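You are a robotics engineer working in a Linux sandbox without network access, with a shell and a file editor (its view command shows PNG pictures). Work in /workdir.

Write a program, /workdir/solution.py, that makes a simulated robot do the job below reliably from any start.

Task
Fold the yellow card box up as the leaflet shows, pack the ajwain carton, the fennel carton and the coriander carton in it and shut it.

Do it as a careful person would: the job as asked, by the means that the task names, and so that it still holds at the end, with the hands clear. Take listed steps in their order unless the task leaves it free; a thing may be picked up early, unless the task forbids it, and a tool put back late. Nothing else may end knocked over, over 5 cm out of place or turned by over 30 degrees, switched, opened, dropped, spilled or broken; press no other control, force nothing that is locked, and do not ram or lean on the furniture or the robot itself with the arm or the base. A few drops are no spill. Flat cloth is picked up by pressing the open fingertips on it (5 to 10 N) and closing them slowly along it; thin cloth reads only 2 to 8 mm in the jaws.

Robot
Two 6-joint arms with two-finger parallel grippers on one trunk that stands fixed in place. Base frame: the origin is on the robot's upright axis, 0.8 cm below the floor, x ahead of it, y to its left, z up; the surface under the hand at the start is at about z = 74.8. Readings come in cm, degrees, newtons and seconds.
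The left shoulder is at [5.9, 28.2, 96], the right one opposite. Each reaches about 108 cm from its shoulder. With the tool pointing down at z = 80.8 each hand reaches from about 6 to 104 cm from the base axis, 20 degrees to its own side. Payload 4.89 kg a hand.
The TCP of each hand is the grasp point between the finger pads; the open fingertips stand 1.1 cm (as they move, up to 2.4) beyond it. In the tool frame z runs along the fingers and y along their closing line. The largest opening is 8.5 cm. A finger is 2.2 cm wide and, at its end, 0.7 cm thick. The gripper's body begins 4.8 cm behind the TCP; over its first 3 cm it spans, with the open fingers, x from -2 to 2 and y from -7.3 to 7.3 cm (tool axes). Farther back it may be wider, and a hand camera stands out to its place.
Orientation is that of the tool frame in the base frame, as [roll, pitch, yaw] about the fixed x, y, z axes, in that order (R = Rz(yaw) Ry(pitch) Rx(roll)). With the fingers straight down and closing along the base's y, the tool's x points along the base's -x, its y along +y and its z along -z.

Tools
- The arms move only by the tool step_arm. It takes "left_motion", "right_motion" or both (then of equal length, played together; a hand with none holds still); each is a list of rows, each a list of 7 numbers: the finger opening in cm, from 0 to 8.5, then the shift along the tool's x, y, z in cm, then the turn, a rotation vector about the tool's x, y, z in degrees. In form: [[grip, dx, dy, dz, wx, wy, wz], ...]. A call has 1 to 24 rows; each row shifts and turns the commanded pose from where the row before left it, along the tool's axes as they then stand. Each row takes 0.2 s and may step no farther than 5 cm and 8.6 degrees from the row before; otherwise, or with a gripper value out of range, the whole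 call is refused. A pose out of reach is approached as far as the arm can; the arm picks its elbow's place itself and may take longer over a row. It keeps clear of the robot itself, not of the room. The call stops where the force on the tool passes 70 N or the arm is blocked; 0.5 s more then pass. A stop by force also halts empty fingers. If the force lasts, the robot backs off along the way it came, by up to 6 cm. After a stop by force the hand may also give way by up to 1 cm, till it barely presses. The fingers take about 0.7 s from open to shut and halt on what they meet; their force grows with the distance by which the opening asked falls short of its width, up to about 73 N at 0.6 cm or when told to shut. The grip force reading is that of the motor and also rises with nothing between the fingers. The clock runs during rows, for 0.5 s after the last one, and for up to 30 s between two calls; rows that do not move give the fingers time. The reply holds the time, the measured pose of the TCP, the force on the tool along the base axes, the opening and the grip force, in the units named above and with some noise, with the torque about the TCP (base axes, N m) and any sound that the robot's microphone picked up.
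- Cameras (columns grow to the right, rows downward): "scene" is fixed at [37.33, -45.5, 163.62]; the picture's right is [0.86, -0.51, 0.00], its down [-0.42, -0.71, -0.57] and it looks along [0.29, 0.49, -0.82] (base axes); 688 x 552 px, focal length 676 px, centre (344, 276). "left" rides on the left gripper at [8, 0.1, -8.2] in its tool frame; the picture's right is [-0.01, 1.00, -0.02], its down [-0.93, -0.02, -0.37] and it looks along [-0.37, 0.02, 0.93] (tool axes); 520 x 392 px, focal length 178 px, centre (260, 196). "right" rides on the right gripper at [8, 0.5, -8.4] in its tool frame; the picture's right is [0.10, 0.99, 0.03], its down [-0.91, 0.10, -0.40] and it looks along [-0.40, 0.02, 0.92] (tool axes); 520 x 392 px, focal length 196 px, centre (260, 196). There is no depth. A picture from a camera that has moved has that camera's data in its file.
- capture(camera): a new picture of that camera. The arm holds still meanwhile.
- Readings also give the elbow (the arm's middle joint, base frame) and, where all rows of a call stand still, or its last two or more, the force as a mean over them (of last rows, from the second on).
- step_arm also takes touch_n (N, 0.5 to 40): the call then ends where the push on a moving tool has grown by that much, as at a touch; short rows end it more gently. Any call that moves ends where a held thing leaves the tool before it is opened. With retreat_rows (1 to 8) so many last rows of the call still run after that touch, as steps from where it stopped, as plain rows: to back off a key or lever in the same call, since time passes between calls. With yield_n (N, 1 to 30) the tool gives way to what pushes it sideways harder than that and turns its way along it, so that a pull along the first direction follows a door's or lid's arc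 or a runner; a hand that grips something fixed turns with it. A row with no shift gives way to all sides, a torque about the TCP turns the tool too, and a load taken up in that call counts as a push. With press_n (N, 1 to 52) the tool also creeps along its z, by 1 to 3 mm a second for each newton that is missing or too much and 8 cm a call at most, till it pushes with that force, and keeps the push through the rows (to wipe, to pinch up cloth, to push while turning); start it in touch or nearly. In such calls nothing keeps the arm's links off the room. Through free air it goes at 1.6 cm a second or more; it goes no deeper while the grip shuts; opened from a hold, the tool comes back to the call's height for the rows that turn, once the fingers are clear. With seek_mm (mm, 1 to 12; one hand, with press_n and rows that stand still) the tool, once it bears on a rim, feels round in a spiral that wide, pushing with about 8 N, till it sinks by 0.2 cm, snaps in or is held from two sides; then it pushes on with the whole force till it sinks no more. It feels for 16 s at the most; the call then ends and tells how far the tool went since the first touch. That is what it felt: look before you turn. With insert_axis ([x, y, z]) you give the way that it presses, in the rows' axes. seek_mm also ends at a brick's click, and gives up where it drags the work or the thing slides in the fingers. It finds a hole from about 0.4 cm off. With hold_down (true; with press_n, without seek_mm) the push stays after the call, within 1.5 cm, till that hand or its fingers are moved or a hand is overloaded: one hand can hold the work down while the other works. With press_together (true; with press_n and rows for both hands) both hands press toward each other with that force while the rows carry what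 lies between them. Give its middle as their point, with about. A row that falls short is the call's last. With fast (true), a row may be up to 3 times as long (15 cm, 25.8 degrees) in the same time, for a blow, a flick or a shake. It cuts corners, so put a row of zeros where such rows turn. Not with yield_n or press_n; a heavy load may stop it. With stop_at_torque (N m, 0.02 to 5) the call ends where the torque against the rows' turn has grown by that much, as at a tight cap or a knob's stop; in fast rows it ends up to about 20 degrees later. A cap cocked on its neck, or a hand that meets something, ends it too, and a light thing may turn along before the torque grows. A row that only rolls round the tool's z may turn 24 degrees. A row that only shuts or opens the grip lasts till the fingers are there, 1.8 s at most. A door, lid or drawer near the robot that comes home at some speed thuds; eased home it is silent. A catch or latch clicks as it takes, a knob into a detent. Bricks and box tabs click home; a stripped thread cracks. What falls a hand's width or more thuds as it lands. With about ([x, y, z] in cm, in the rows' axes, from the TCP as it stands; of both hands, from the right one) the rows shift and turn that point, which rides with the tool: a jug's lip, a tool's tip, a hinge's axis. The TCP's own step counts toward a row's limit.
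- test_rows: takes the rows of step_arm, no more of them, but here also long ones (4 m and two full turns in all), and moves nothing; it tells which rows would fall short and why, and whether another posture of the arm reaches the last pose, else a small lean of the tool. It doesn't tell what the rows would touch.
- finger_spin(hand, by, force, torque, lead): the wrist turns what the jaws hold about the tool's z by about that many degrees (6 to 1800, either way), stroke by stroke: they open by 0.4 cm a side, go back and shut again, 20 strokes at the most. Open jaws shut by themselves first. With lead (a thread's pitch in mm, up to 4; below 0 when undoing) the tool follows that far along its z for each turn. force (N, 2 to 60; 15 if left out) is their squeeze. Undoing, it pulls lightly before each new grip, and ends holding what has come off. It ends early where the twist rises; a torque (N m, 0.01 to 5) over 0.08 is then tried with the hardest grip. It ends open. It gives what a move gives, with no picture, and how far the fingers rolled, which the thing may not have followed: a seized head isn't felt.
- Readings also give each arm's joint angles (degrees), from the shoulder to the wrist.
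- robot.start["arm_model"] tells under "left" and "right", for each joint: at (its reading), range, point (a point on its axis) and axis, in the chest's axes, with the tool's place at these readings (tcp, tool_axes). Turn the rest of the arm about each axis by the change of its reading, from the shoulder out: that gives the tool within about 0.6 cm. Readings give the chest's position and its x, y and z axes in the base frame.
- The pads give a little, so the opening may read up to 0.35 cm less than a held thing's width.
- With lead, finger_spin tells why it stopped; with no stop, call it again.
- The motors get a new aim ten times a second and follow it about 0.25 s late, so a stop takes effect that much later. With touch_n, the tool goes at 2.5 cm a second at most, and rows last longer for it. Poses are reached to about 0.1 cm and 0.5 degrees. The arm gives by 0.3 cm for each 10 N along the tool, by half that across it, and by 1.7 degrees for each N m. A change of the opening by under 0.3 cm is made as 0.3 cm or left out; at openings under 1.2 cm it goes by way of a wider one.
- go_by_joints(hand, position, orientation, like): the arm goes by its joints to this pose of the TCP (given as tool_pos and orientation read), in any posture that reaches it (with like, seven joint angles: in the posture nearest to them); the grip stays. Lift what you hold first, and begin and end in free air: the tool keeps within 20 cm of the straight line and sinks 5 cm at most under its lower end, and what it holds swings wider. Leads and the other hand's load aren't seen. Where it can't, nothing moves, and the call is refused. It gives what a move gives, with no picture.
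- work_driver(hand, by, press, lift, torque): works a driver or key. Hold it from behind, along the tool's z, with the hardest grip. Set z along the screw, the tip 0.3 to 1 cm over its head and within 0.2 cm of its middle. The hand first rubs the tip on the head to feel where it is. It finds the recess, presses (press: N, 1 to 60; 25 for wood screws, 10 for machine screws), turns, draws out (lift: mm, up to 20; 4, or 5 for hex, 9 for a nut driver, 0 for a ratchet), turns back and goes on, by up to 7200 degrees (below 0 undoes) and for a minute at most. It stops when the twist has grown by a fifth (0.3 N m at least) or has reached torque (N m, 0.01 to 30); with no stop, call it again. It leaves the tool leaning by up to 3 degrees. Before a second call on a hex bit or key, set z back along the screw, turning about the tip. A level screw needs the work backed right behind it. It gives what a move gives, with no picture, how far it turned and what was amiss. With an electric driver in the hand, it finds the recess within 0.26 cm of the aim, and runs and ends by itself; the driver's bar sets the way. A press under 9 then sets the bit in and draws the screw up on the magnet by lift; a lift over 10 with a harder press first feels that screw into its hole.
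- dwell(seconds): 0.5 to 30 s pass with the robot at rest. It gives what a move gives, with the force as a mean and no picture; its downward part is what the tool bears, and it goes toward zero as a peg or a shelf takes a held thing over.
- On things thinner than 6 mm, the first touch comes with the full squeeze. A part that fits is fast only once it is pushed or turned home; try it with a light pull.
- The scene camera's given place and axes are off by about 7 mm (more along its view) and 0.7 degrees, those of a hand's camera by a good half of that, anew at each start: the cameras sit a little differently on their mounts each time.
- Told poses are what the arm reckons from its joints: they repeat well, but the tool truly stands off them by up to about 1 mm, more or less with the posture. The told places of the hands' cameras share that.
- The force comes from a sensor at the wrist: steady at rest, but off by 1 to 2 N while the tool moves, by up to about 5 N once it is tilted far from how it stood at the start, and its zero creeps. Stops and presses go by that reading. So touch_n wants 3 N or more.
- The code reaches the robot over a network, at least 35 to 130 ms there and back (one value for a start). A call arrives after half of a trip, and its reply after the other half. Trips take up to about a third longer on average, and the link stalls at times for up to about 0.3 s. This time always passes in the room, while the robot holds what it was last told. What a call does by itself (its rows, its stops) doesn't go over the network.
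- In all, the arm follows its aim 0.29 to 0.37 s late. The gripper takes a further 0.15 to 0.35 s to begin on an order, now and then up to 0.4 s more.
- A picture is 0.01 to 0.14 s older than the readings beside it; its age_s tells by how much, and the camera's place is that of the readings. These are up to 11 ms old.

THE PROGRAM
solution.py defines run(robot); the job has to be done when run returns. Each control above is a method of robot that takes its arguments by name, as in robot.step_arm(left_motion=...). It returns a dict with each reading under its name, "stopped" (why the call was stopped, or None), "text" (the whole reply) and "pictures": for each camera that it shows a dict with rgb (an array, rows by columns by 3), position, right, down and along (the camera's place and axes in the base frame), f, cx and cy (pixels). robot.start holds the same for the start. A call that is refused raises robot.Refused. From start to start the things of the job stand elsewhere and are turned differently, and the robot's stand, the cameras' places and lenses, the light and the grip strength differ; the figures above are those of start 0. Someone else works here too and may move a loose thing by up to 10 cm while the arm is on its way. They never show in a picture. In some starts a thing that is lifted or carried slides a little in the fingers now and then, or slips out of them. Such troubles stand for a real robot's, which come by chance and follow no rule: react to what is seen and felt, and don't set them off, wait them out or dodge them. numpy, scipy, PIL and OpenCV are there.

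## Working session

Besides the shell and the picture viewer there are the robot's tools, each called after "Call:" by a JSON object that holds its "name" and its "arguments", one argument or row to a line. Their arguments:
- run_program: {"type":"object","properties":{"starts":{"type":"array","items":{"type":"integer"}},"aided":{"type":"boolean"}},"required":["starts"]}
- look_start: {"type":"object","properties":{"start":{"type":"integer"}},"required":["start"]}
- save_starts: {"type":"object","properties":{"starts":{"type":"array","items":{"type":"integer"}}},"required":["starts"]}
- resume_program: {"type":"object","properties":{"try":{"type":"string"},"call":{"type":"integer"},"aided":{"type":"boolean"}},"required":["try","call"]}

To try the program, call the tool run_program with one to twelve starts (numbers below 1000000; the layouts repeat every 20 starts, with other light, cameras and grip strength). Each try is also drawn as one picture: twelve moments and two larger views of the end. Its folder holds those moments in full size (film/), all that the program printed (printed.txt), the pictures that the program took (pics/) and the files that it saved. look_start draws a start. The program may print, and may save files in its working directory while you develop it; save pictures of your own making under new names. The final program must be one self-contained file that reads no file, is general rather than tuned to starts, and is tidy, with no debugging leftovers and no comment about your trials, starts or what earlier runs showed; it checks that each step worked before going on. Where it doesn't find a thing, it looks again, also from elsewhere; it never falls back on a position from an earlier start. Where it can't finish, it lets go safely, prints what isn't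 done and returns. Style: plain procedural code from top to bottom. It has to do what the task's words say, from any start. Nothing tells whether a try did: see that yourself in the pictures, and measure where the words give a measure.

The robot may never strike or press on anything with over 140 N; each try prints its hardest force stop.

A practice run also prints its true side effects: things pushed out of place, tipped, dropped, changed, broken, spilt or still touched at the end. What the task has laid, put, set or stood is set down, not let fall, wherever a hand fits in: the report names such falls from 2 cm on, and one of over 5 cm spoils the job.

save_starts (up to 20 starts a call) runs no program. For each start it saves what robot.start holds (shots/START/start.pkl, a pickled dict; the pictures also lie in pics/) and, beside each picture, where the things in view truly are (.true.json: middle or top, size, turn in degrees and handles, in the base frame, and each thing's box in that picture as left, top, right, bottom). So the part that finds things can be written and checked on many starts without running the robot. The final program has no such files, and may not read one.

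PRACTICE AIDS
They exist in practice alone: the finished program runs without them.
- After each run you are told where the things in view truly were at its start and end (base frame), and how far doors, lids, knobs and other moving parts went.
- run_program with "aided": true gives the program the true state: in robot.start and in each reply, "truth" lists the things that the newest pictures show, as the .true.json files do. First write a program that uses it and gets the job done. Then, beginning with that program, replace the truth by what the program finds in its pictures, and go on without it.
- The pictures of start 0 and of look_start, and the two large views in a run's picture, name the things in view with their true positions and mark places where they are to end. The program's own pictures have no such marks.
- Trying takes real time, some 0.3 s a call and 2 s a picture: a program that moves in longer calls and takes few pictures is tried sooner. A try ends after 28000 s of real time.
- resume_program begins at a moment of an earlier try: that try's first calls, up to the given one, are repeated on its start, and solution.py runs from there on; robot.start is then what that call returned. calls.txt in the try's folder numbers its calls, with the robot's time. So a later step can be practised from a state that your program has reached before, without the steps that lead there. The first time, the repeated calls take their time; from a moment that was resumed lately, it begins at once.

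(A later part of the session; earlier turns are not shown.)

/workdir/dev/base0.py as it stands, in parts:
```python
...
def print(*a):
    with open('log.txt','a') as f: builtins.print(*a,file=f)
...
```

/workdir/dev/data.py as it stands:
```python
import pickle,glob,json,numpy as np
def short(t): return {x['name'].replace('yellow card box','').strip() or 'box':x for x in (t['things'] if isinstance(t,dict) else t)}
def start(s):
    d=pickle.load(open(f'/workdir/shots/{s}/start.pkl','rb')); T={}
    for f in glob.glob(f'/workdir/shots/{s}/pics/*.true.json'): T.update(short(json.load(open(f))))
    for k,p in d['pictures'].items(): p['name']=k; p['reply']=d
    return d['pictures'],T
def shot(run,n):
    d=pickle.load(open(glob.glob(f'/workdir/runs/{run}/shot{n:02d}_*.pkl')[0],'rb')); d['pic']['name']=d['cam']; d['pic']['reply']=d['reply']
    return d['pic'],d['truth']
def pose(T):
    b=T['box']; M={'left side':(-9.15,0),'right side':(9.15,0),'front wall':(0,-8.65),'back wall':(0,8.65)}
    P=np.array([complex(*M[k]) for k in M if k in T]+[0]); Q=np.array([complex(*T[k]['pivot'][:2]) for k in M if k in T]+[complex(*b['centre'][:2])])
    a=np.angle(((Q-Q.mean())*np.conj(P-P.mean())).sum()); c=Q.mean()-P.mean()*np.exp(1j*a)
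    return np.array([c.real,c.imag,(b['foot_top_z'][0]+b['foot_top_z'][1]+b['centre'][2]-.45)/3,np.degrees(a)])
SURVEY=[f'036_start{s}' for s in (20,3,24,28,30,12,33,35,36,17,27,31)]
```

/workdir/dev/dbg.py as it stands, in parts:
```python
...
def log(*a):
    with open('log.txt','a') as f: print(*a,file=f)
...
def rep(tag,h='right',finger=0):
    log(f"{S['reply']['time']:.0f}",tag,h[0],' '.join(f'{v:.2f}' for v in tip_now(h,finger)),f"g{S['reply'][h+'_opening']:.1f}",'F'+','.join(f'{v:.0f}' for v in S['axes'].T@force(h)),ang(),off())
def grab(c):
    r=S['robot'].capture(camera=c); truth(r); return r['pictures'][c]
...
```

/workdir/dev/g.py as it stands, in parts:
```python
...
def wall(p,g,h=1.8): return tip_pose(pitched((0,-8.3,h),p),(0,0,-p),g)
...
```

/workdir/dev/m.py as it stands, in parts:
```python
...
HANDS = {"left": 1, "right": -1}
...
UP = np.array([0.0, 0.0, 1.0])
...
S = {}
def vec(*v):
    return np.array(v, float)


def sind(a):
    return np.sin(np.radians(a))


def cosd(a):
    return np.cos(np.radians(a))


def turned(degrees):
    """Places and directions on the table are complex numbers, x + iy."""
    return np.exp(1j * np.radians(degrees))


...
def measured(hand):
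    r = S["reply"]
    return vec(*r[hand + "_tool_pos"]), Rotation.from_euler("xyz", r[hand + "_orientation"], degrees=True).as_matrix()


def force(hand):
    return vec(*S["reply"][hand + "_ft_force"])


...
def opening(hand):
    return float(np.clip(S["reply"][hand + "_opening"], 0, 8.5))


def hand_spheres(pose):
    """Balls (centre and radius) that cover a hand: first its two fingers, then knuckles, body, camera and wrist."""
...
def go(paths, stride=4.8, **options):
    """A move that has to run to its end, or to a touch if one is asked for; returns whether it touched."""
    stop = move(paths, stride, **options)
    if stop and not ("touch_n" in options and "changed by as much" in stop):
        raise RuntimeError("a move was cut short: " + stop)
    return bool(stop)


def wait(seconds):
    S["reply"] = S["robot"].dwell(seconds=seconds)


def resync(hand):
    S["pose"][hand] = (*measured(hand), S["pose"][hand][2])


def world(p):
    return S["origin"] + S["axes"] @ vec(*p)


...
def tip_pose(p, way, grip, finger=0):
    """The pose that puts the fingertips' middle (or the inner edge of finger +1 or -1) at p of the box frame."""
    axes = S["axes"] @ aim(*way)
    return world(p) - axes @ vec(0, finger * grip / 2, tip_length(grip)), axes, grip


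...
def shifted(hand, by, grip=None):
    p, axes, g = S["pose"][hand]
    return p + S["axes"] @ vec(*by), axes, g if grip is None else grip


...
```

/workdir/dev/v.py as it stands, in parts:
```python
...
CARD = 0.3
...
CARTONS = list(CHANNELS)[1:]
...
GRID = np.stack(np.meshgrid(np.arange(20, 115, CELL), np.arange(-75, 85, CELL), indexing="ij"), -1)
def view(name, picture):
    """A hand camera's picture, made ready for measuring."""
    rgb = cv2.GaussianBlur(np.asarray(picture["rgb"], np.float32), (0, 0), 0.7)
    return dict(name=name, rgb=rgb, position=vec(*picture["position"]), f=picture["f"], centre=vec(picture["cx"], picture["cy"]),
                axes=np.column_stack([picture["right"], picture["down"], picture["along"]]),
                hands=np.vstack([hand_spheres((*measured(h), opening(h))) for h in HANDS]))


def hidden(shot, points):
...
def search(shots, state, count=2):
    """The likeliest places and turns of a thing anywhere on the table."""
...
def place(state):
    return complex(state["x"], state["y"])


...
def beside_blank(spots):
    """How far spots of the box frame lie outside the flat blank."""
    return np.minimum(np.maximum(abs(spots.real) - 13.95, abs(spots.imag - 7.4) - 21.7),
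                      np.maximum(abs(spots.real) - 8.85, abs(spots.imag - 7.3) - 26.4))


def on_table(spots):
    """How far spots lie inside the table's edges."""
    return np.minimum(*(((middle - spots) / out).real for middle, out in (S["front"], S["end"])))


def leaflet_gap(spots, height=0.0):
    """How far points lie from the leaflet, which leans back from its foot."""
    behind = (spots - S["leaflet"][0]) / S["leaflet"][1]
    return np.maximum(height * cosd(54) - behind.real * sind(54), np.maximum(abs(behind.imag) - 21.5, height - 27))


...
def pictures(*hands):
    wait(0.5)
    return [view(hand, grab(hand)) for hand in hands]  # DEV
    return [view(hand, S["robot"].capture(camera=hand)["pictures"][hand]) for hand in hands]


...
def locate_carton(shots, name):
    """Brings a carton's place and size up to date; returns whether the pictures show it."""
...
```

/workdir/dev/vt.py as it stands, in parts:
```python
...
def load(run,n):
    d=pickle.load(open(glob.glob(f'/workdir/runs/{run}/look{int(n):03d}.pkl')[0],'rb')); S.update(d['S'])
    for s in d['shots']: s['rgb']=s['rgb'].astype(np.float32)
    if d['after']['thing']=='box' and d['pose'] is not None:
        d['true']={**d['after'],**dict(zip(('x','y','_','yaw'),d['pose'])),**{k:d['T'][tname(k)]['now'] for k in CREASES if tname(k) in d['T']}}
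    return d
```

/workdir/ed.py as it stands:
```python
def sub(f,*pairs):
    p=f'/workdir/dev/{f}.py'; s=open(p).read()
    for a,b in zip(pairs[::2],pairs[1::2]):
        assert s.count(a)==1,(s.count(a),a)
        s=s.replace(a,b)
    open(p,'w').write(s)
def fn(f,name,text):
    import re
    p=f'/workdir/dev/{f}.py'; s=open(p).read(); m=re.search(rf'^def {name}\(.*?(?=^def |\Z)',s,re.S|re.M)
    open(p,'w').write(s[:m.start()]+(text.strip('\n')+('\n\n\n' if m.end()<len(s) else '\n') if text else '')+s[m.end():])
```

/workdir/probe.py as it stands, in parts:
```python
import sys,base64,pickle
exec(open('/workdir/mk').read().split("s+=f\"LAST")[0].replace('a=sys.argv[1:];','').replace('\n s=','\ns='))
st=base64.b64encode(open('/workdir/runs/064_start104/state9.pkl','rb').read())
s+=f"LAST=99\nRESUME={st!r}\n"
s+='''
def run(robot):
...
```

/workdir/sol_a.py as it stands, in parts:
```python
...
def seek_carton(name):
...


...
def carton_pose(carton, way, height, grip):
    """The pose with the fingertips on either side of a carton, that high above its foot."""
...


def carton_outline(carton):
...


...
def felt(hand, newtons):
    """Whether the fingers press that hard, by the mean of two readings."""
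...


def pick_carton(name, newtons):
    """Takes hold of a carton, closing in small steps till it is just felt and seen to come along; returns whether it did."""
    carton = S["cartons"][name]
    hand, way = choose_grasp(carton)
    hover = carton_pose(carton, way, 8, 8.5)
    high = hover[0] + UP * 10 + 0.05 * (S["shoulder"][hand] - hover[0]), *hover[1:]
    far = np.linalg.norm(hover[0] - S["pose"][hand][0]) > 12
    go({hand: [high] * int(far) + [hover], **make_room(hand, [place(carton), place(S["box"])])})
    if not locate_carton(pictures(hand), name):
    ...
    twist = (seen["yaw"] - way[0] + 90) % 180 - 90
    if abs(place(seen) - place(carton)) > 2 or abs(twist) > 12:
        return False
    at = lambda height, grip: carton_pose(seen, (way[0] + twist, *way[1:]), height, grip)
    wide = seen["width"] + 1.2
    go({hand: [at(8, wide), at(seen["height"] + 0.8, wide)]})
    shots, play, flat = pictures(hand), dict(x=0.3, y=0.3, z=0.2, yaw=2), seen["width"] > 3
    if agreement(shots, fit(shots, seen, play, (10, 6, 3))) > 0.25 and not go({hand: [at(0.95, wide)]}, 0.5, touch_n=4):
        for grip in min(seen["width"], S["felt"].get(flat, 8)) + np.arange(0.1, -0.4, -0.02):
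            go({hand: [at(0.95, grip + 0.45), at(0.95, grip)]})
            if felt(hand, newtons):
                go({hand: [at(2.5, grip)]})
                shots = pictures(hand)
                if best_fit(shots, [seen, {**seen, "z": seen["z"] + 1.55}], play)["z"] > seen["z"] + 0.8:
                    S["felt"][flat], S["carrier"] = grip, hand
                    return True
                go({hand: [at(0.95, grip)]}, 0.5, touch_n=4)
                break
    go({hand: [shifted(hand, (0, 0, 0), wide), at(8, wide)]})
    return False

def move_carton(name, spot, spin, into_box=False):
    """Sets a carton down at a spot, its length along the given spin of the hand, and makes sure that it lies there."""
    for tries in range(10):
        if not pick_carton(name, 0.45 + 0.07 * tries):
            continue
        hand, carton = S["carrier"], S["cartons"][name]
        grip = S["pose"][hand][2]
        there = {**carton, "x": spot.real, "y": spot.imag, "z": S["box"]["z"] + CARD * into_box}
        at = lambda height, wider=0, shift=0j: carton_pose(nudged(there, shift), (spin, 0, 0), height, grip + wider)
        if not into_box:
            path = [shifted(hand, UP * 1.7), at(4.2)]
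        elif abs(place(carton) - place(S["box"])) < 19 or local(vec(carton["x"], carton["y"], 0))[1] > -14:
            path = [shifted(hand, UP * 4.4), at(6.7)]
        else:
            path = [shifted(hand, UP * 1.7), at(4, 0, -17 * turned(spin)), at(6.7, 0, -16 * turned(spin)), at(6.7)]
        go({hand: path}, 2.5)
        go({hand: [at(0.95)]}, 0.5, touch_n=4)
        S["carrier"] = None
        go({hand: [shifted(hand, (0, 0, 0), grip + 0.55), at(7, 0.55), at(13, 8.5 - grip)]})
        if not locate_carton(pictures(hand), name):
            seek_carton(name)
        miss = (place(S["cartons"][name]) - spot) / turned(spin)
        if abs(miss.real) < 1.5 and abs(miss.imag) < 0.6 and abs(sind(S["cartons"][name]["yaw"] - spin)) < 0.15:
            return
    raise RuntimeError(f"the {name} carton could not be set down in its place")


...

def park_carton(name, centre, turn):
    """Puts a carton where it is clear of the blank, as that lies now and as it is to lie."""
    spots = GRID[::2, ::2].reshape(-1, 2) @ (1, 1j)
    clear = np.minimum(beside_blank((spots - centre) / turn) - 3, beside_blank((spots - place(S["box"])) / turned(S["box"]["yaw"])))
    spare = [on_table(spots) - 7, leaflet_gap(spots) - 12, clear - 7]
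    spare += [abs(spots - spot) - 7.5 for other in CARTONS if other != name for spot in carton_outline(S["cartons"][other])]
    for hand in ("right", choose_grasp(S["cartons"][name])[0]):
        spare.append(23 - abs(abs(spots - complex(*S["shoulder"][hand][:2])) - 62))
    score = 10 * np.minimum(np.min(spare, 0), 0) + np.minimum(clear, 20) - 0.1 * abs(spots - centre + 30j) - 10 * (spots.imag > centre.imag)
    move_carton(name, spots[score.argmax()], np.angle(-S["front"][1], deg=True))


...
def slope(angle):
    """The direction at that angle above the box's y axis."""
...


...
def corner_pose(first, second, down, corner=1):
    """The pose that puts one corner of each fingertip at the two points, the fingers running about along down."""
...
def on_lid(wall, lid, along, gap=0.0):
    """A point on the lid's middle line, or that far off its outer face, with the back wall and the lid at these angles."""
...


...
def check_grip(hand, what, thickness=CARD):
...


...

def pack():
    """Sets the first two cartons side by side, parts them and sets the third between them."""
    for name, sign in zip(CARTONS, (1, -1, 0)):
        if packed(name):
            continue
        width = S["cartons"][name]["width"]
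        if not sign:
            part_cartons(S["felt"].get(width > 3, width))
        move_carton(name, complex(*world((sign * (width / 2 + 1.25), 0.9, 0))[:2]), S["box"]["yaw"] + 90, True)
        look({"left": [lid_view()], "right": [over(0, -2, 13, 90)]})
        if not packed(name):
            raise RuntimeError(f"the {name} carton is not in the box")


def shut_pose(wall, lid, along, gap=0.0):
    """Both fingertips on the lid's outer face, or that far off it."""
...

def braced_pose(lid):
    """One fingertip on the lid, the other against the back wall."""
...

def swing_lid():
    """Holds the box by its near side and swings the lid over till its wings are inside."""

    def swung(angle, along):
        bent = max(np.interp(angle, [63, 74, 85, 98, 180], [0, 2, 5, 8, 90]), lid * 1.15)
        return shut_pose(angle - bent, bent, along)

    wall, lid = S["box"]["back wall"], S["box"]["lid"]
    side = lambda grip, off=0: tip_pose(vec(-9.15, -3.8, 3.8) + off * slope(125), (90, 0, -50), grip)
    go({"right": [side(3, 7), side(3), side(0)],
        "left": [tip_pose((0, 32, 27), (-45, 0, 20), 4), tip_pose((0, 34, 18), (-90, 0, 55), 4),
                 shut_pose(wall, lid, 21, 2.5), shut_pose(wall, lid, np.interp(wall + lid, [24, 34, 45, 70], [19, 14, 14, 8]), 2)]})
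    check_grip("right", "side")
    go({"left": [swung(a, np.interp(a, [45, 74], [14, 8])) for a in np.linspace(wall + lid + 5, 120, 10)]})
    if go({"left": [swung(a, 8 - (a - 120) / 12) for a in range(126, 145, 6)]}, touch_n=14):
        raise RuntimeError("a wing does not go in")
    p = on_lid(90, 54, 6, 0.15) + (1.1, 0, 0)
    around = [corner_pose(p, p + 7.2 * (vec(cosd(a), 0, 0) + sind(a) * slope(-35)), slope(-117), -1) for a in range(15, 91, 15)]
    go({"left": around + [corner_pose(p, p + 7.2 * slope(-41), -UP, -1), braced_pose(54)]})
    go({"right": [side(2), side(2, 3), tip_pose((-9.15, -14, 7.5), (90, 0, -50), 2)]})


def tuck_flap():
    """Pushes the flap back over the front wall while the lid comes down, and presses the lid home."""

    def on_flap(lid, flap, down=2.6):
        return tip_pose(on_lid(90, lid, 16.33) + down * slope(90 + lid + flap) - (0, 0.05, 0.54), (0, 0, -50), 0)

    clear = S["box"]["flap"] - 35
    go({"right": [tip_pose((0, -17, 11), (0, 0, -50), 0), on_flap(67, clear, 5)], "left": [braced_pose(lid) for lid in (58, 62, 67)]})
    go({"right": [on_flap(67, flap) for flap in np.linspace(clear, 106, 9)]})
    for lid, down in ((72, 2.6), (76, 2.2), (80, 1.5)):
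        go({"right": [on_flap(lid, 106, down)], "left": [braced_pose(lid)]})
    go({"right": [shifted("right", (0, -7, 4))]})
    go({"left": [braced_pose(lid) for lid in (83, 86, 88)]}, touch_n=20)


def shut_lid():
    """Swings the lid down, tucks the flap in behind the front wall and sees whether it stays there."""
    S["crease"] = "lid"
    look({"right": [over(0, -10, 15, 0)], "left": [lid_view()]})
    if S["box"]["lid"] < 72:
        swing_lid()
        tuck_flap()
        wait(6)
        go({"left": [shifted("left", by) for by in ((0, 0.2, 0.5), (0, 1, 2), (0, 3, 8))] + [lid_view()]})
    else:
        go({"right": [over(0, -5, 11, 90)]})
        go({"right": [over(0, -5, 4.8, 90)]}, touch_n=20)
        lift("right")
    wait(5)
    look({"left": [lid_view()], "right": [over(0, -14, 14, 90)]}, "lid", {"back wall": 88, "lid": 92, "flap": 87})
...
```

```bash
cd /workdir; ./lg | tail -26
```

```text
866 L l -0.08 9.10 3.32 g6.6 F1,1,2  | 0.0 0.0 0.0
866 R r -0.05 -10.88 10.99 g0.0 F4,4,-1  | 0.0 0.0 0.0
{'lid flap': (54.4, array([ 0. , -8.4,  8.8])), 'lid': (71.4, array([0. , 0.8, 7.5])), 'left lid wing': (89.4, array([-8.7, -0. ,  5.8])), 'right lid wing': (89.6, array([ 8.7, -0.1,  5.8])), 'fennel carton': (None, arra
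[-0.04  0.02 31.2 ] [ -0.04  -0.03 -49.4 ]
868 pre r -0.02 -12.58 7.60 g0.0 F1,-0,0  | 0.0 -0.5 0.0
868 L l -0.09 2.96 6.74 g6.6 F1,1,2  | 0.0 -0.5 0.0
869 54 r -0.07 -10.60 7.52 g0.0 F1,-1,0 f=61 | 0.0 -0.5 0.0
869 L l -0.08 2.92 6.71 g6.6 F1,1,1  | 0.0 -0.5 0.0
870 64 r 0.03 -10.14 7.03 g0.0 F1,-1,0 l=75 f=66 | 0.0 -0.4 -0.1
870 L l -0.08 2.94 6.68 g6.6 F1,2,0  | 0.0 -0.4 -0.1
871 74 r 0.02 -9.73 6.50 g0.0 F2,-2,1 bw=87 l=77 f=74 | -0.0 -0.3 -0.4
871 L l -0.09 2.97 6.69 g6.6 F0,2,-0  | -0.0 -0.3 -0.4
872 84 r 0.02 -9.15 6.15 g0.0 F1,-3,1 f=86 | -0.0 -0.3 -0.4
872 L l -0.12 3.02 6.68 g6.6 F0,4,-0  | -0.0 -0.3 -0.4
872 94 r 0.03 -8.59 5.93 g0.0 F1,-4,1 f=100 | 0.0 -0.2 -0.1
872 L l -0.12 3.04 6.68 g6.6 F1,4,-0  | 0.0 -0.2 -0.1
874 B r 0.00 -6.85 8.33 g0.0 F5,-0,-3 bw=85 l=74 f=113 | 0.0 -0.3 0.0
874 L l -0.05 3.13 7.08 g6.6 F-0,6,8  | 0.0 -0.3 0.0
875 72 r 0.03 -7.15 6.99 g0.0 F5,0,-2 l=79 f=108 fs=90 | 0.1 -0.1 -0.3
875 72 l 0.02 3.11 6.57 g6.6 F-2,4,8  | 0.1 -0.1 -0.3
876 76 r -0.02 -7.26 6.25 g0.0 F5,-1,-3 l=82 f=106 | 0.1 -0.0 -0.5
876 76 l 0.01 3.06 6.27 g6.6 F-1,5,10  | 0.1 -0.0 -0.5
877 80 r -0.03 -7.48 5.88 g0.0 F4,-2,-4 l=84 f=101 | 0.1 0.0 -0.3
877 80 l 0.05 2.94 5.98 g6.7 F-1,6,12  | 0.1 0.0 -0.3
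878 off r 0.01 -14.27 9.76 g0.0 F4,5,-1 l=89 f=90 | 0.1 -0.1 -0.3
880 90 l -0.04 2.75 4.76 g6.6 F-0,3,5 bw=88 l=95 f=85 | 0.1 -0.1 -0.1
```

```bash
cd /workdir; cat > /tmp/mv.py <<'EOF'
import pickle,glob,sys,numpy as np,re
for d in sorted(glob.glob('/workdir/runs/0[56][0-9]_start*')):
    fs=sorted(glob.glob(d+'/look*.pkl'))
    if len(fs)<20: continue
    L=open(d+'/log.txt').read(); last={}; seen={}
    for f in fs:
        try: p=pickle.load(open(f,'rb'))
        except Exception as e: break
        n=int(f[-7:-4]); m=re.search(rf'^(\d+) look{n} (\w+)',L,re.M)
        for k,u in p['T'].items():
            if 'carton' in k and 'centre' in u:
                c=np.array(u['centre'][:2])
                if k in last and np.linalg.norm(c-last[k][0])>2.8 and np.linalg.norm(c-last[k][0])<11:
                    print(d[-12:],k[:4],last[k][2],'->',m.groups(),np.round(last[k][0],1),np.round(c-last[k][0],1),u['yaw']-last[k][1])
                last[k]=(c,u['yaw'],m.groups())
EOF
python3 /tmp/mv.py 2>&1 | tail -40; ls runs/064_start109/pics | grep png | head -24 | tr '\n' ' '; df -h /workdir | tail -1
```

```text
s/051_start0 fenn ('402', 'fennel') -> ('409', 'fennel') [ 72.9 -29.4] [ 7.4 -2.2] -1.0
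s/051_start1 cori ('433', 'coriander') -> ('439', 'coriander') [ 75.1 -25.5] [-5.7 -7.5] -4.0
/054_start12 fenn ('413', 'box') -> ('426', 'coriander') [66.1 10.5] [-2.8 -0.4] 1.0
/057_start16 fenn ('22', 'ajwain') -> ('45', 'ajwain') [ 74.6 -16. ] [-6.4 -1.1] 1.0
/057_start18 cori ('24', 'coriander') -> ('31', 'coriander') [ 56.5 -16.8] [-2.8 -6. ] -1.0
/060_start11 ajwa ('639', 'ajwain') -> ('647', 'ajwain') [ 77.3 -26.3] [ 0.7 -8. ] -4.0
/060_start17 ajwa ('438', 'ajwain') -> ('446', 'ajwain') [ 61.3 -45.5] [6.  3.6] -3.0
/061_start44 cori ('607', 'coriander') -> ('614', 'coriander') [ 53.  -27.7] [5.  5.6] -1.0
064_start109 cori ('38', 'ajwain') -> ('73', 'ajwain') [ 66.8 -30.4] [ 5.2 -0.8] 0.0
000_left.png 000_right.png 000_scene.png 003_left.png 004_right.png 008_left.png 009_right.png 016_left.png 017_right.png 020_left.png 021_right.png 030_left.png 031_right.png 035_right.png 038_right.png 058_right.png 065_right.png 068_left.png 069_right.png 073_left.png 074_right.png 082_left.png 083_right.png 087_left.png /dev/vda        252G   12G   70G  15% /
```

```bash
cd /workdir; awk '{printf "%s", ($4=="step_arm"?"s":($4=="capture"?"C":"d")); if (NR%100==0) printf " %s %s\n",$1,$2}' runs/063_start109/calls.txt; echo; ls runs/063_start109/pics | grep png | tr '\n' ' ' | sed 's/.png//g; s/_right/r/g; s/_left/l/g'
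```

```text
sdCCsdCCsssdCCsdCCsssssdCCsdCsdCssssssssssssdsdCsssdCsdCsdCssdsdCsssdCsdCsdCsssdCssdCsdCsdCssssssdsd 100 129.4
CsssdCsdCsdCssdsdCsssdCsdCsdCssdsdCsssdCsdCsdCsssdsdCsssdCsdCsdCssdCsdCsssssssdsdCsssdCssssdCCsdCCss 200 242.9
sssdCCsdCCsssssdCCsdCCsssssdCCsdCCsdCCsdCCsssdCsssssdCsdsdCsssssdCsssssdCsdsdCsssdCsssdCsssdCCsssdCs 300 411.0
ssdCsssdCssssssssssdCCssssssssssssssssssssssssssssdCCsssdCssssssssdsssssdsdCssdssdCssdsdCsssssdsdCsd 400 646.9
CsdCssssdsdCsssdCsdCCsdCsdCssssdsdCsssdCsdCCsssssdCsdCsdCssssssdsdCsssdCsdCCsdCCsssssssssssssdsdsdCC 500 810.8
sss
000l 000r 000_scene 003l 004r 008l 009r 016l 017r 020l 021r 030l 031r 035r 038r 058r 065r 068r 072r 079r 085r 088r 092r 098r 103r 106r 110r 122r 128r 131r 134r 141r 147r 150r 154r 160r 166r 169r 173r 180r 186r 189r 193r 197r 200r 213r 218r 225l 226r 229l 230r 238l 239r 242l 243r 251l 252r 255l 256r 264l 265r 268l 269r 272l 273r 277l 278r 283l 291l 297l 304l 312l 317l 323l 329l 334r 335l 341r 346r 352r 365r 366l 398r 399l 404l 424l 432l 438l 448l 451r 454r 463r 468r 471l 472r 475r 478r 487r 492r 495l 496r 503r 506r 510r 520r 525r 528l 529r 532r 533l 553l 554r 
```

```bash
cd /workdir; python3 - <<EOF
import cv2,numpy as np
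n='058 065 068 072 079 085 092 098 103 110 122 128 141 147 193 218'.split()
ims=[cv2.resize(cv2.imread(f'runs/063_start109/pics/{k}_right.png'),(400,300)) for k in n]
for k,i in zip(n,ims): cv2.putText(i,k,(5,22),0,.7,(0,255,255),2)
cv2.imwrite('v/a.png',np.vstack([np.hstack(ims[i:i+4]) for i in range(0,16,4)]))
EOF
```

```text
(no output)
```

View /workdir/v/a.png

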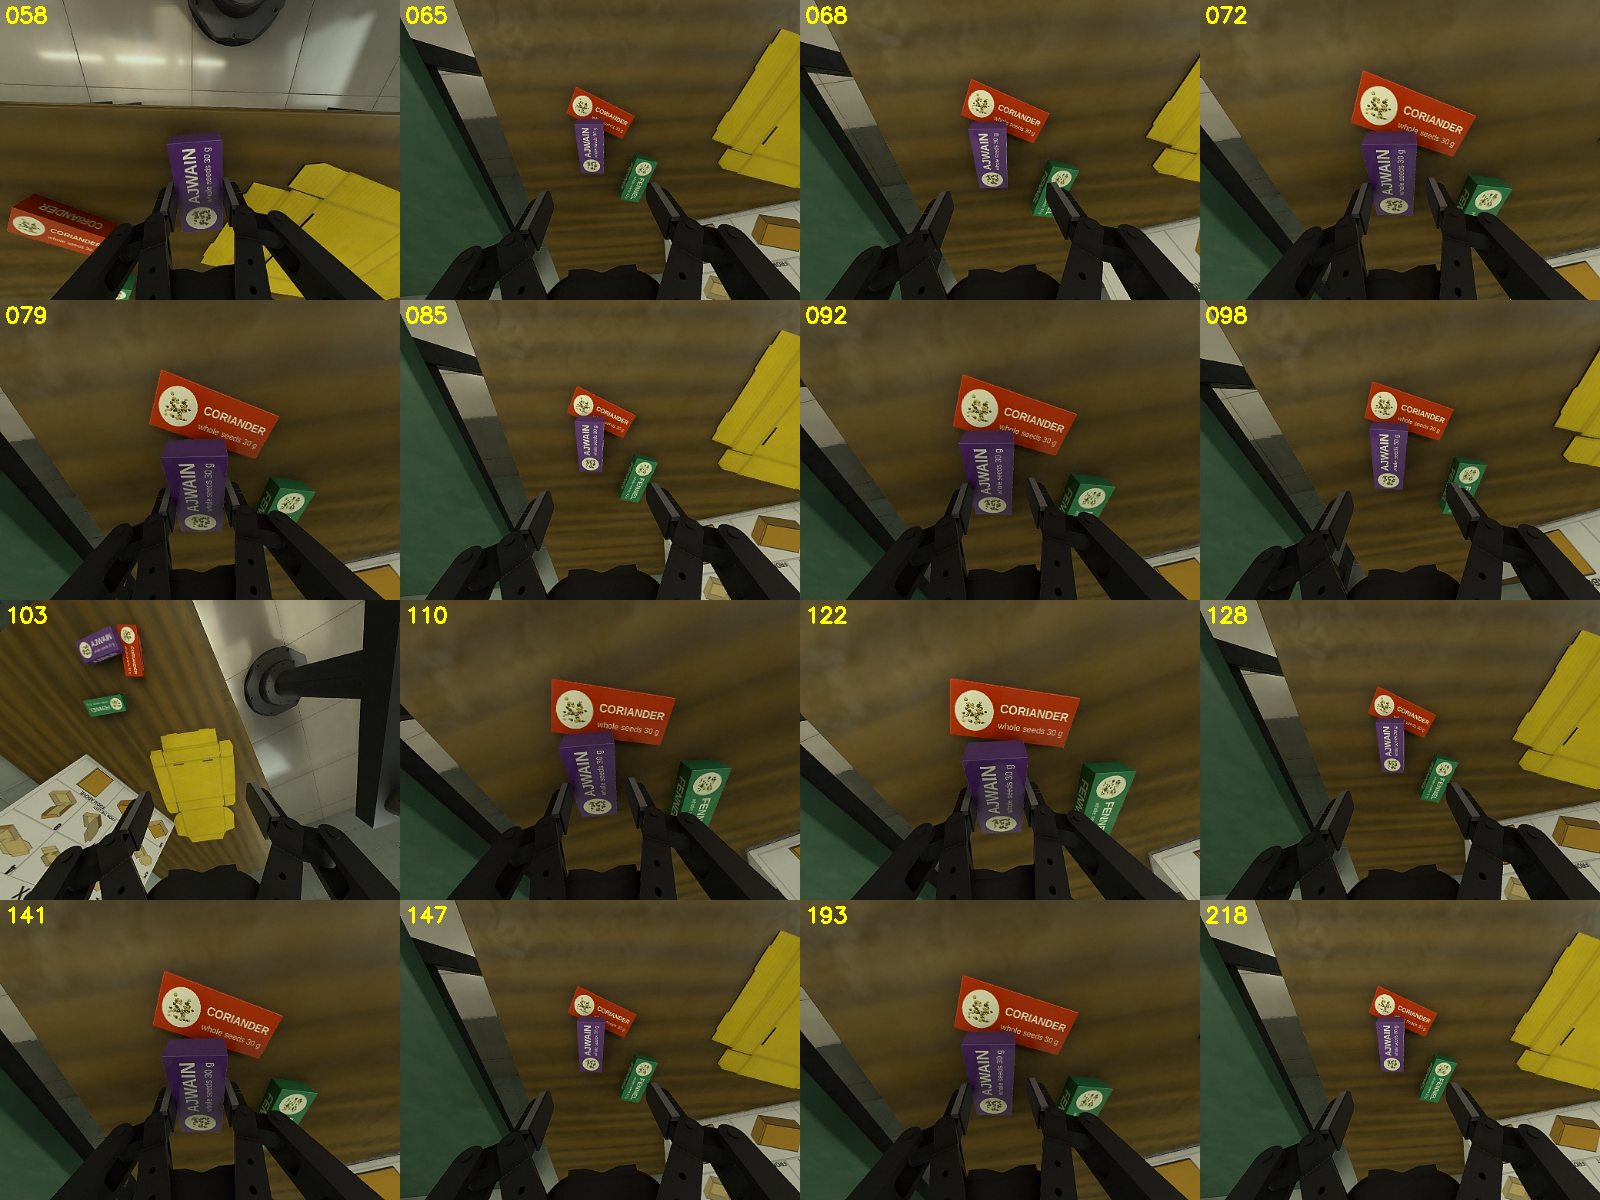

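```bash
cd /workdir; mkdir -p old/dev_a && cp dev/{m,v,p,s,dbg}.py old/dev_a/; ./fin; cmp solution.py sol_a.py && echo same; cat dev/vt.py; sed -n '50,70p' runs/064_start109/calls.txt | tr '\n' ';'
```

```text
1436 lines; longest 146
same
import sys,time,pickle,glob; sys.path.insert(0,'/workdir/dev')
import data
log=note=lambda *a:None
for f in 'm v p'.split(): exec(compile(open(f'/workdir/dev/{f}.py').read(),f'/workdir/dev/{f}.py','exec'))
np.set_printoptions(suppress=True,linewidth=200,precision=2)
def reset(): S['mount']={k:0. for k in MOUNT}
reset()
FLAT=dict(thing='box',x=0,y=0,z=74.,yaw=0,**{k:0. for k in CREASES})
S['shoulder']={'left':vec(6,42,96),'right':vec(6,-42,96)}
def V(p): S['reply']=p['reply']; return view(p['name'],p)
P4=lambda s:vec(s['x'],s['y'],s['z'],s['yaw'])
def err(s,T): e=P4(s)-data.pose(T); e[3]=(e[3]+180)%360-180; return e
NAMES={'far side':'right side','near side':'left side','flap':'lid flap','far wing':'right lid wing','near wing':'left lid wing'}
def tname(k): return NAMES.get(k,k.replace('far','right').replace('near','left'))
def draw(shot,states,k=2):
    im=cv2.resize(np.clip(shot['rgb'][:,:,::-1],0,255).astype(np.uint8),None,fx=k,fy=k,interpolation=cv2.INTER_CUBIC)
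    for st in states:
        w,t,n,trust,off,face=find_edges(shot,st,3)
        for p,tr,o in zip(t-off[:,None]*n,trust,off): cv2.circle(im,tuple((((p+.5)*k-.5)*16).astype(int).tolist()),20,(0,255,0) if tr*(abs(o)<1.3)>.5 else (255,0,255),-1,cv2.LINE_AA,4)
    return im
def sheet(ims,k=2):
    while len(ims)%k: ims.append(ims[0]*0)
    cv2.imwrite('/workdir/v/a.png',np.vstack([np.hstack(ims[i:i+k]) for i in range(0,len(ims),k)]))
def load(run,n):
    d=pickle.load(open(glob.glob(f'/workdir/runs/{run}/look{int(n):03d}.pkl')[0],'rb')); S.update(d['S'])
    for s in d['shots']: s['rgb']=s['rgb'].astype(np.float32)
    if d['after']['thing']=='box' and d['pose'] is not None:
        d['true']={**d['after'],**dict(zip(('x','y','_','yaw'),d['pose'])),**{k:d['T'][tname(k)]['now'] for k in CREASES if tname(k) in d['T']}}
    return d
50 69.4 s step_arm;51 71.7 s step_arm;52 72.8 s dwell;53 72.8 s capture;54 74.9 s step_arm;55 75.9 s dwell;56 76.0 s capture;57 76.0 s capture;58 78.9 s step_arm;59 80.0 s dwell;60 80.0 s capture;61 80.2 s capture;62 81.3 s step_arm;63 82.4 s step_arm;64 85.3 s step_arm;65 87.2 s step_arm;66 89.1 s step_arm;67 90.1 s dwell;68 90.2 s capture;69 90.2 s capture;70 93.5 s step_arm;
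```

```bash
cd /workdir; cat > /tmp/e.py <<'EOF'
exec(open('/workdir/ed.py').read())
sub('v','''    wait(0.5)
    return [view(hand, grab''','''    wait(0.5)
    for hand in hands:
        resync(hand)
    return [view(hand, grab''',
'''    rgb = cv2.GaussianBlur(np.asarray(picture["rgb"], np.float32), (0, 0), 0.7)
''','''    rgb = cv2.GaussianBlur(np.asarray(picture["rgb"], np.float32), (0, 0), 0.7)
    balls = [hand_spheres((*measured(hand), opening(hand))) for hand in HANDS]
    if S["carrier"]:
        p, axes = measured(S["carrier"])
        balls += [vec(*(p + axes @ (x, 0, 2)), 2.6) for x in (-3.3, 0, 3.3)]
''','''picture["along"]]),
                hands=np.vstack([hand_spheres((*measured(h), opening(h))) for h in HANDS]))''','''picture["along"]]), hands=np.vstack(balls))''')
sub('p','def pick_carton(name, newtons):','def pick_carton(name, tries):',
'if felt(hand, newtons):\n                go','if felt(hand, 0.45 + 0.07 * tries):\n                go',
'for grip in min(seen["width"], S["felt"].get(flat, 8)) + np.arange(0.1, -0.4, -0.02):',
'for grip in S["felt"].get(flat, seen["width"]) + np.arange(0.1, -0.5, -0.02):')
fn('p','move_carton','''
def carrying(name, spot, spin, height):
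    """The pose that holds the carried carton over a spot, the fingertips that high above the table."""
    there = {**S["cartons"][name], "x": spot.real, "y": spot.imag, "z": S["box"]["z"]}
    return carton_pose(there, (spin, 0, 0), height, S["pose"][S["carrier"]][2])


def set_down(name, spot, spin, floor=0.0):
    """Lowers the carried carton onto a spot and lets go; returns whether it is then seen to lie there."""
    hand = S["carrier"]
    log(f"  carried {S['reply'][hand + '_finger_force']}")  # DEV
    go({hand: [carrying(name, spot, spin, floor + 0.95)]}, 0.5, touch_n=4)
    S["carrier"], loose = None, S["pose"][hand][2] + 0.55
    go({hand: [shifted(hand, UP * up, grip) for up, grip in ((0, loose), (6, loose), (12, 8.5))]})
    if not locate_carton(pictures(hand), name):
        seek_carton(name)
    miss = (place(S["cartons"][name]) - spot) / turned(spin)
    return abs(miss.real) < 1.5 and abs(miss.imag) < 0.6 and abs(sind(S["cartons"][name]["yaw"] - spin)) < 0.15
''')
fn('p','park_carton','''
def carton_gap(name, spots):
    """How far spots lie from the other cartons."""
    return np.min([abs(spots - p) for other in CARTONS if other != name for p in carton_outline(S["cartons"][other])], 0)


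def parking_spot(name, centre, turn):
    """A spot for the carried carton that is clear of the blank, as that lies now and as it is to lie."""
    spots = GRID[::2, ::2].reshape(-1, 2) @ (1, 1j)
    clear = np.minimum(beside_blank((spots - centre) / turn) - 3, beside_blank((spots - place(S["box"])) / turned(S["box"]["yaw"])))
    spare = [on_table(spots) - 7, leaflet_gap(spots) - 12, clear - 7, carton_gap(name, spots) - 7.5]
    spare += [23 - abs(abs(spots - complex(*S["shoulder"][hand][:2])) - 62) for hand in ("right", S["carrier"])]
    score = 10 * np.minimum(np.min(spare, 0), 0) + np.minimum(clear, 20) - 0.1 * abs(spots - centre + 30j) - 10 * (spots.imag > centre.imag)
    return spots[score.argmax()]


def still_free(hand, name, spot):
    """Looks whether the other cartons have stayed away from a spot."""
    gap, shots = carton_gap(name, spot), pictures(hand)
    for other, before in dict(S["cartons"]).items():
        if other != name and locate_carton(shots, other) and abs(place(S["cartons"][other]) - place(before)) > 13:
            S["cartons"][other] = before
    return carton_gap(name, spot) > min(gap, 7.5) - 1


def park_carton(name, centre, turn):
    spin = np.angle(-S["front"][1], deg=True)
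    for tries in range(10):
        if pick_carton(name, tries):
            hand = S["carrier"]
            go({hand: [shifted(hand, UP * 1.7)]})
            for _ in range(3):
                spot = parking_spot(name, centre, turn)
                go({hand: [carrying(name, spot, spin, 4.2)]}, 2.5)
                if still_free(hand, name, spot):
                    break
            there = set_down(name, spot, spin)
            if still_free(hand, name, spot) and there:
                return
    raise RuntimeError(f"the {name} carton could not be put aside")
''')
sub('s','''def pack():''','''def pack_carton(name, across):
    """Sets a carton into the box, that far from its middle. It is carried low, and lifted only to pass the wall."""
    spot, spin = complex(*world((across, 0.9, 0))[:2]), S["box"]["yaw"] + 90
    for tries in range(10):
        if pick_carton(name, tries):
            hand, start = S["carrier"], (place(S["cartons"][name]) - place(S["box"])) / turned(spin)
            at = lambda before, height: carrying(name, spot - before * turned(spin), spin, height)
            if abs(start) < 19 or start.real > -14:
                go({hand: [shifted(hand, UP * 4.4), at(0, 7)]}, 2.5)
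            else:
                go({hand: [shifted(hand, UP * 1.7), at(17, 4.3), at(16, 7), at(0, 7)]}, 2.5)
            if set_down(name, spot, spin, CARD):
                return
    raise RuntimeError(f"the {name} carton could not be set down in its place")


def pack():''',
'''move_carton(name, complex(*world((sign * (width / 2 + 1.25), 0.9, 0))[:2]), S["box"]["yaw"] + 90, True)''','''pack_carton(name, sign * (width / 2 + 1.25))''')
fn('s','swing_lid','''
def crease_lid(wall, lid):
    """Swings the lid over, which creases it, till its wings are inside; then takes one finger round to the back wall."""

    def swung(angle, along):
        bent = max(np.interp(angle, [63, 74, 85, 98, 180], [0, 2, 5, 8, 90]), lid * 1.15)
        return shut_pose(angle - bent, bent, along)

    go({"left": [tip_pose((0, 34, 18), (-90, 0, 55), 4), shut_pose(wall, lid, 21, 2.5),
                 shut_pose(wall, lid, np.interp(wall + lid, [24, 34, 45, 70], [19, 14, 14, 8]), 2)]})
    go({"left": [swung(a, np.interp(a, [45, 74], [14, 8])) for a in np.linspace(wall + lid + 5, 120, 10)]})
    grab("scene"); rep("swing", "left", -1); rep("A")  # DEV
    if go({"left": [swung(a, 8 - (a - 120) / 12) for a in range(126, 145, 6)]}, touch_n=14):
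        raise RuntimeError("a wing does not go in")
    rep("58", "left", -1); rep("B")  # DEV
    p = on_lid(90, 54, 6, 0.15) + (1.1, 0, 0)
    around = [corner_pose(p, p + 7.2 * (vec(cosd(a), 0, 0) + sind(a) * slope(-35)), slope(-117), -1) for a in range(15, 91, 15)]
    go({"left": around + [corner_pose(p, p + 7.2 * slope(-41), -UP, -1), braced_pose(54)]})


def right_back_wall(wall):
    """Pushes the back wall upright under a lid that is creased already."""
    at = lambda angle, lean, off=0: tip_pose(on_lid(angle, 0, -0.8, 0.15) + (0, off, 0), (0, 0, lean), 6.6, 1)
    go({"left": [tip_pose((0, 30, 12), (0, 0, 55), 6.6), at(wall, 65, 8)]})
    if go({"left": [at(angle, 65) for angle in np.linspace(wall, 78, 4)] + [at(88, 58), braced_pose(54)]}, touch_n=20):
        raise RuntimeError("a wing does not go in")


def swing_lid():
    """Holds the box by its near side while the other hand brings the lid half down."""
    side = lambda grip, off=0: tip_pose(vec(-9.15, -3.8, 3.8) + off * slope(125), (90, 0, -50), grip)
    go({"right": [side(3, 7), side(3), side(0)], "left": [tip_pose((0, 32, 27), (-45, 0, 20), 4)]})
    grab("right"); rep("hold", "right")  # DEV
    check_grip("right", "side")
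    if S["box"]["lid"] < 20:
        crease_lid(S["box"]["back wall"], S["box"]["lid"])
    else:
        right_back_wall(S["box"]["back wall"])
    grab("scene"); rep("braced", "left", 1)  # DEV
    go({"right": [side(2), side(2, 3), tip_pose((-9.15, -14, 7.5), (90, 0, -50), 2)]})
    rep("free", "left", -1)  # DEV
''')
fn('s','tuck_flap','''
def tuck_flap():
    """Pushes the flap back over the front wall, first by its edge, while the lid comes down, and presses the lid home."""

    def at_edge(flap, off=0):
        lean = max(flap - 54, 0) / 2
        edge = on_lid(90, 67, 16.33) + 3.9 * slope(157 + flap)
        return tip_pose(edge + 1.8 * slope(lean - 90) - (0.9 + off) * slope(lean), (0, 0, -lean), 0)

    def on_flap(lid, down):
        return tip_pose(on_lid(90, lid, 16.33) + down * slope(196 + lid) - (0, 0.05, 0.54), (0, 0, -50), 0)

    go({"right": [tip_pose((0, -15, 9), (0, 0, -20), 0), at_edge(54, 2.5)], "left": [braced_pose(lid) for lid in (58, 62, 67)]})
    wait(0.5)
    free = force("right")
    grab("right"); rep("67", "left", -1); rep("pre")  # DEV
    go({"right": [at_edge(flap) for flap in range(54, 95, 10)]})
    wait(0.5)
    rep("edge", "left", -1); rep("edge"); log("  flap force", np.round(S["axes"].T @ (free - force("right")), 1))  # DEV
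    if (free - force("right")) @ S["axes"][:, 1] < -99:
        raise RuntimeError("the flap is not felt")
    for lid, down in ((67, 2.6), (72, 2.6), (76, 2.2), (80, 1.5)):
        go({"right": [on_flap(lid, down)], "left": [braced_pose(lid)]})
        rep(lid, "left", -1)  # DEV
    go({"right": [shifted("right", (0, -7, 4))]})
    rep("off", "left", -1)  # DEV
    go({"left": [braced_pose(lid) for lid in (84, 87, 90)]}, touch_n=20)
    rep("90", "left", -1)  # DEV
''')
EOF
python3 /tmp/e.py; grep -n move_carton dev/[mvps].py; cat > x2.py <<'EOF'
    S['box'].update({'back wall':51,'lid':53,'flap':50})
    shut_lid()
EOF
python3 probe.py x2.py
```

```text
(no output)
```

Call:
{"name": "resume_program", "arguments": {
  "try": "063_start104",
  "call": 520,
  "aided": true
}}

```text
start 104: the program crashed; ended at 968 s after 32 calls; force stops 0; side effects: none; picture: runs/068_start104/film.png
truly, at the start (base frame, cm): yellow card box middle [65.1, 18.0, 74.5], turned 57.0 degrees; ajwain carton middle [53.3, -6.6, 75.6], turned 34.0 degrees; yellow card box inside top [65.0, 18.1, 74.7], turned 57.0 degrees; fennel carton middle [70.8, -9.4, 75.6], turned 157.0 degrees; coriander carton middle [53.0, -27.6, 75.6], turned 162.0 degrees; yellow card box right back ear middle [62.2, 33.7, 74.5], turned to 0.0 degrees (shut 90.0, open 0.0); yellow card box right side middle [71.4, 27.7, 74.5], turned to -0.0 degrees (shut 90.0, open 0.0); yellow card box back wall middle [55.8, 24.1, 74.5], turned to -0.0 degrees (shut 90.0, open 0.0); yellow card box right lid wing middle [52.5, 38.8, 74.5], turned to 0.0 degrees (shut 90.0, open 0.0); yellow card box lid middle [47.0, 29.8, 74.5], turned to -0.0 degrees (shut 90.0, open 0.0); yellow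 card box right front ear middle [80.8, 21.6, 74.5], turned to -0.0 degrees (shut 90.0, open 0.0); yellow card box front wall middle [74.4, 12.0, 74.5], turned to -0.0 degrees (shut 90.0, open 0.0); yellow card box left back ear middle [49.6, 14.3, 74.5], turned to 0.0 degrees (shut 90.0, open 0.0); yellow card box left side middle [58.8, 8.3, 74.5], turned to 0.0 degrees (shut 90.0, open 0.0); yellow card box wall top middle [76.7, 10.5, 74.5], turned to -0.0 degrees (shut 90.0, open 0.0); yellow card box left lid wing middle [41.0, 21.1, 74.5], turned to 0.0 degrees (shut 90.0, open 0.0)
truly, at the end (base frame, cm): yellow card box middle [61.2, 19.1, 74.5], turned 3.0 degrees; ajwain carton middle [66.7, 20.4, 75.9], turned 92.0 degrees; yellow card box inside top [61.2, 19.3, 74.7], turned 3.0 degrees; fennel carton middle [55.6, 19.9, 75.9], turned -85.0 degrees; coriander carton middle [61.1, 20.1, 75.9], turned -86.0 degrees; yellow card box wall top middle [61.7, 10.8, 79.4], turned to 88.5 degrees (shut 90.0, open 0.0); yellow card box front wall middle [61.7, 10.4, 77.0], turned to 89.4 degrees (shut 90.0, open 0.0); yellow card box inner wall middle [61.7, 11.1, 77.0], turned to 90.6 degrees (shut 90.0, open 0.0); yellow card box lid flap middle [60.9, 24.7, 95.1], turned to 41.3 degrees (shut 90.0, open 0.0); yellow card box lid middle [60.6, 28.5, 86.2], turned to 53.4 degrees (shut 90.0, open 0.0); yellow card box left side middle [52.1, 18.6, 77.0], turned to 89.9 degrees (shut 90.0, open 0.0); yellow card box right side middle [70.3, 19.6, 77.0], turned to 89.8 degrees (shut 90.0, open 0.0); yellow card box right lid wing middle [69.5, 27.2, 86.0], turned to 88.3 degrees (shut 90.0, open 0.0); yellow card box left lid wing middle [52.0, 26.1, 86.0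], turned to 88.3 degrees (shut 90.0, open 0.0); yellow card box left back ear middle [54.3, 27.2, 76.9], turned to 87.1 degrees (shut 90.0, open 0.0); yellow card box right back ear middle [67.2, 27.9, 76.9], turned to 87.0 degrees (shut 90.0, open 0.0)
truly, parts that move: yellow card box right back ear turns from 90 (shut) to 0 (open) degrees: 0 at the start, 0 to 87 on the way, 87 at the end; yellow card box right side turns from 90 (shut) to 0 (open) degrees: -0 at the start, -0 to 89.8 on the way, 89.8 at the end; yellow card box back wall turns from 90 (shut) to 0 (open) degrees: -0 at the start, -0 to 90.5 on the way, 52 at the end; yellow card box right lid wing turns from 90 (shut) to 0 (open) degrees: 0 at the start, 0 to 89.6 on the way, 88.3 at the end; yellow card box lid turns from 90 (shut) to 0 (open) degrees: -0 at the start, -0 to 87.3 on the way, 53.4 at the end; yellow card box right front ear turns from 90 (shut) to 0 (open) degrees: -0 at the start, -0 to -0 on the way, -0 at the end; yellow card box front wall turns from 90 (shut) to 0 (open) degrees: -0 at the start, -0 to 89.4 on the way, 89.4 at the end; yellow card box left back ear turns from 90 (shut) to 0 (open) degrees: 0 at the start, 0 to 90 on the way, 87.1 at the end
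Traceback (most recent call last):
  File "solution.py", line 1642, in run
    shut_lid()
    ~~~~~~~~^^
  File "solution.py", line 1506, in shut_lid
    raise RuntimeError("the lid does not stay shut")
RuntimeError: the lid does not stay shut
```

```bash
cd /workdir; ./lg | tail -32
```

```text
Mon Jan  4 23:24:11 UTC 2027
/workdir/runs/068_start104
== 9 probe t=908.1
[61.14 20.74 74.38  4.17] 74.35800336906782
908 L l -4.33 21.96 22.96 g8.5 F1,1,0 fw=89 wt=88 iw=91 bw=52 l=53 f=41 fs=90 fW=90 ns=90 nbe=87 nW=89 | 0.0 0.0 0.0
908 L l 4.19 22.02 22.98 g8.5 F1,1,0  | 0.0 0.0 0.0
908 R r 0.12 -12.05 17.03 g8.5 F1,-1,-0  | 0.0 0.0 0.0
{'fennel carton': (None, array([-5.6,  1. ,  1.5])), 'lid flap': (41.3, array([-0. ,  5.7, 20.7])), 'lid': (53.4, array([-0.1,  9.4, 11.8])), 'left lid wing': (89.4, array([-8.7,  7.5, 11.6])), 'right lid wing': (89.6, a
[-89.57  -0.17  10.  ] [0.23 0.3  0.2 ]
911 look1 box a0.53 at 61.0,20.8,4 err -0.1 0.0 -0.0 -0.4
917 hold r -9.16 -3.73 3.72 g0.3 F5,5,-0  | -0.0 -0.1 0.1
927 braced l -0.12 8.94 4.12 g6.6 F1,3,1 bw=84 l=61 nbe=89 | 0.0 -0.2 -0.2
930 free l -0.08 3.93 8.58 g6.6 F0,2,0  | 0.0 -0.4 -0.4
935 67 l -0.14 3.27 7.38 g6.6 F0,2,1 l=72 | 0.0 -0.4 -0.4
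935 pre r -0.02 -13.04 7.52 g0.0 F1,-1,-0  | 0.0 -0.4 -0.4
937 edge l -0.06 3.31 7.72 g6.7 F0,4,8 l=70 f=92 | 0.1 -0.3 -0.2
937 edge r 0.01 -7.86 5.55 g0.0 F3,-2,-2  | 0.1 -0.3 -0.2
  flap force [-2.   1.4  1.8]
940 67 l -0.01 3.52 7.78 g6.5 F3,8,11 l=64 f=76 | 0.1 -0.4 -0.1
941 72 l -0.06 3.05 7.32 g6.7 F-0,2,9 l=68 | 0.0 -0.5 -0.1
942 76 l -0.08 2.87 7.04 g6.8 F2,2,11  | 0.0 -0.5 -0.1
STOP stopped in row 1 (left hand): the held thing left the tool; the comman
944 80 l 0.03 2.80 6.34 g6.7 F-1,4,7 l=71 f=68 | 0.1 -0.5 -0.2
946 off l -0.01 2.81 6.02 g6.5 F1,1,1 bw=90 l=77 f=45 | 0.1 -1.7 -0.5
948 90 l 0.02 2.66 5.32 g6.6 F-1,1,8 l=86 f=41 | 0.1 -1.7 -0.5
  scan lid [86, 91]:43 [50, 55]:82
968 look2 box a0.76 at 61.2,19.2,3 err -0.0 0.1 -0.0 0.3 bw52/52 l53/53 f44/41
```

```bash
cd /workdir; cat > /tmp/e.py <<'EOF'
exec(open('/workdir/ed.py').read())
fn('s','tuck_flap','''
def tuck_flap():
    """Pushes the flap back over the front wall, first by its edge and then by its face, while the lid comes down."""

    def both(*stages):
        for lid, y, z, lean in stages:
            go({"right": [tip_pose((0, y, z), (0, 0, -lean), 0)], "left": [braced_pose(lid)]})
            rep(lid, "left", -1)  # DEV
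        wait(0.5)
        grab("right"); rep("R")  # DEV
        return (force("left") - force("right")) @ S["axes"][:, 1]

    free = both((60, -14, 8, 18), (67, -14, 8, 18))
    push = both((67, -12.5, 7.8, 0), (67, -10.8, 7.6, 0), (69, -9.9, 6.5, 0), (71, -8.8, 5.8, 8), (73, -7.9, 5.8, 18))
    log("  flap force", round(push - free, 1))  # DEV
    if push - free < -99:
        raise RuntimeError("the flap is not felt")
    both((76, -7.4, 6, 32), (80, -7.3, 5.8, 48))
    go({"right": [shifted("right", (0, -7, 4))]})
    rep("off", "left", -1)  # DEV
    go({"left": [braced_pose(lid) for lid in (84, 87, 90)]}, touch_n=20)
    rep("90", "left", -1)  # DEV
''')
EOF
python3 /tmp/e.py; python3 probe.py x2.py
```

```text
(no output)
```

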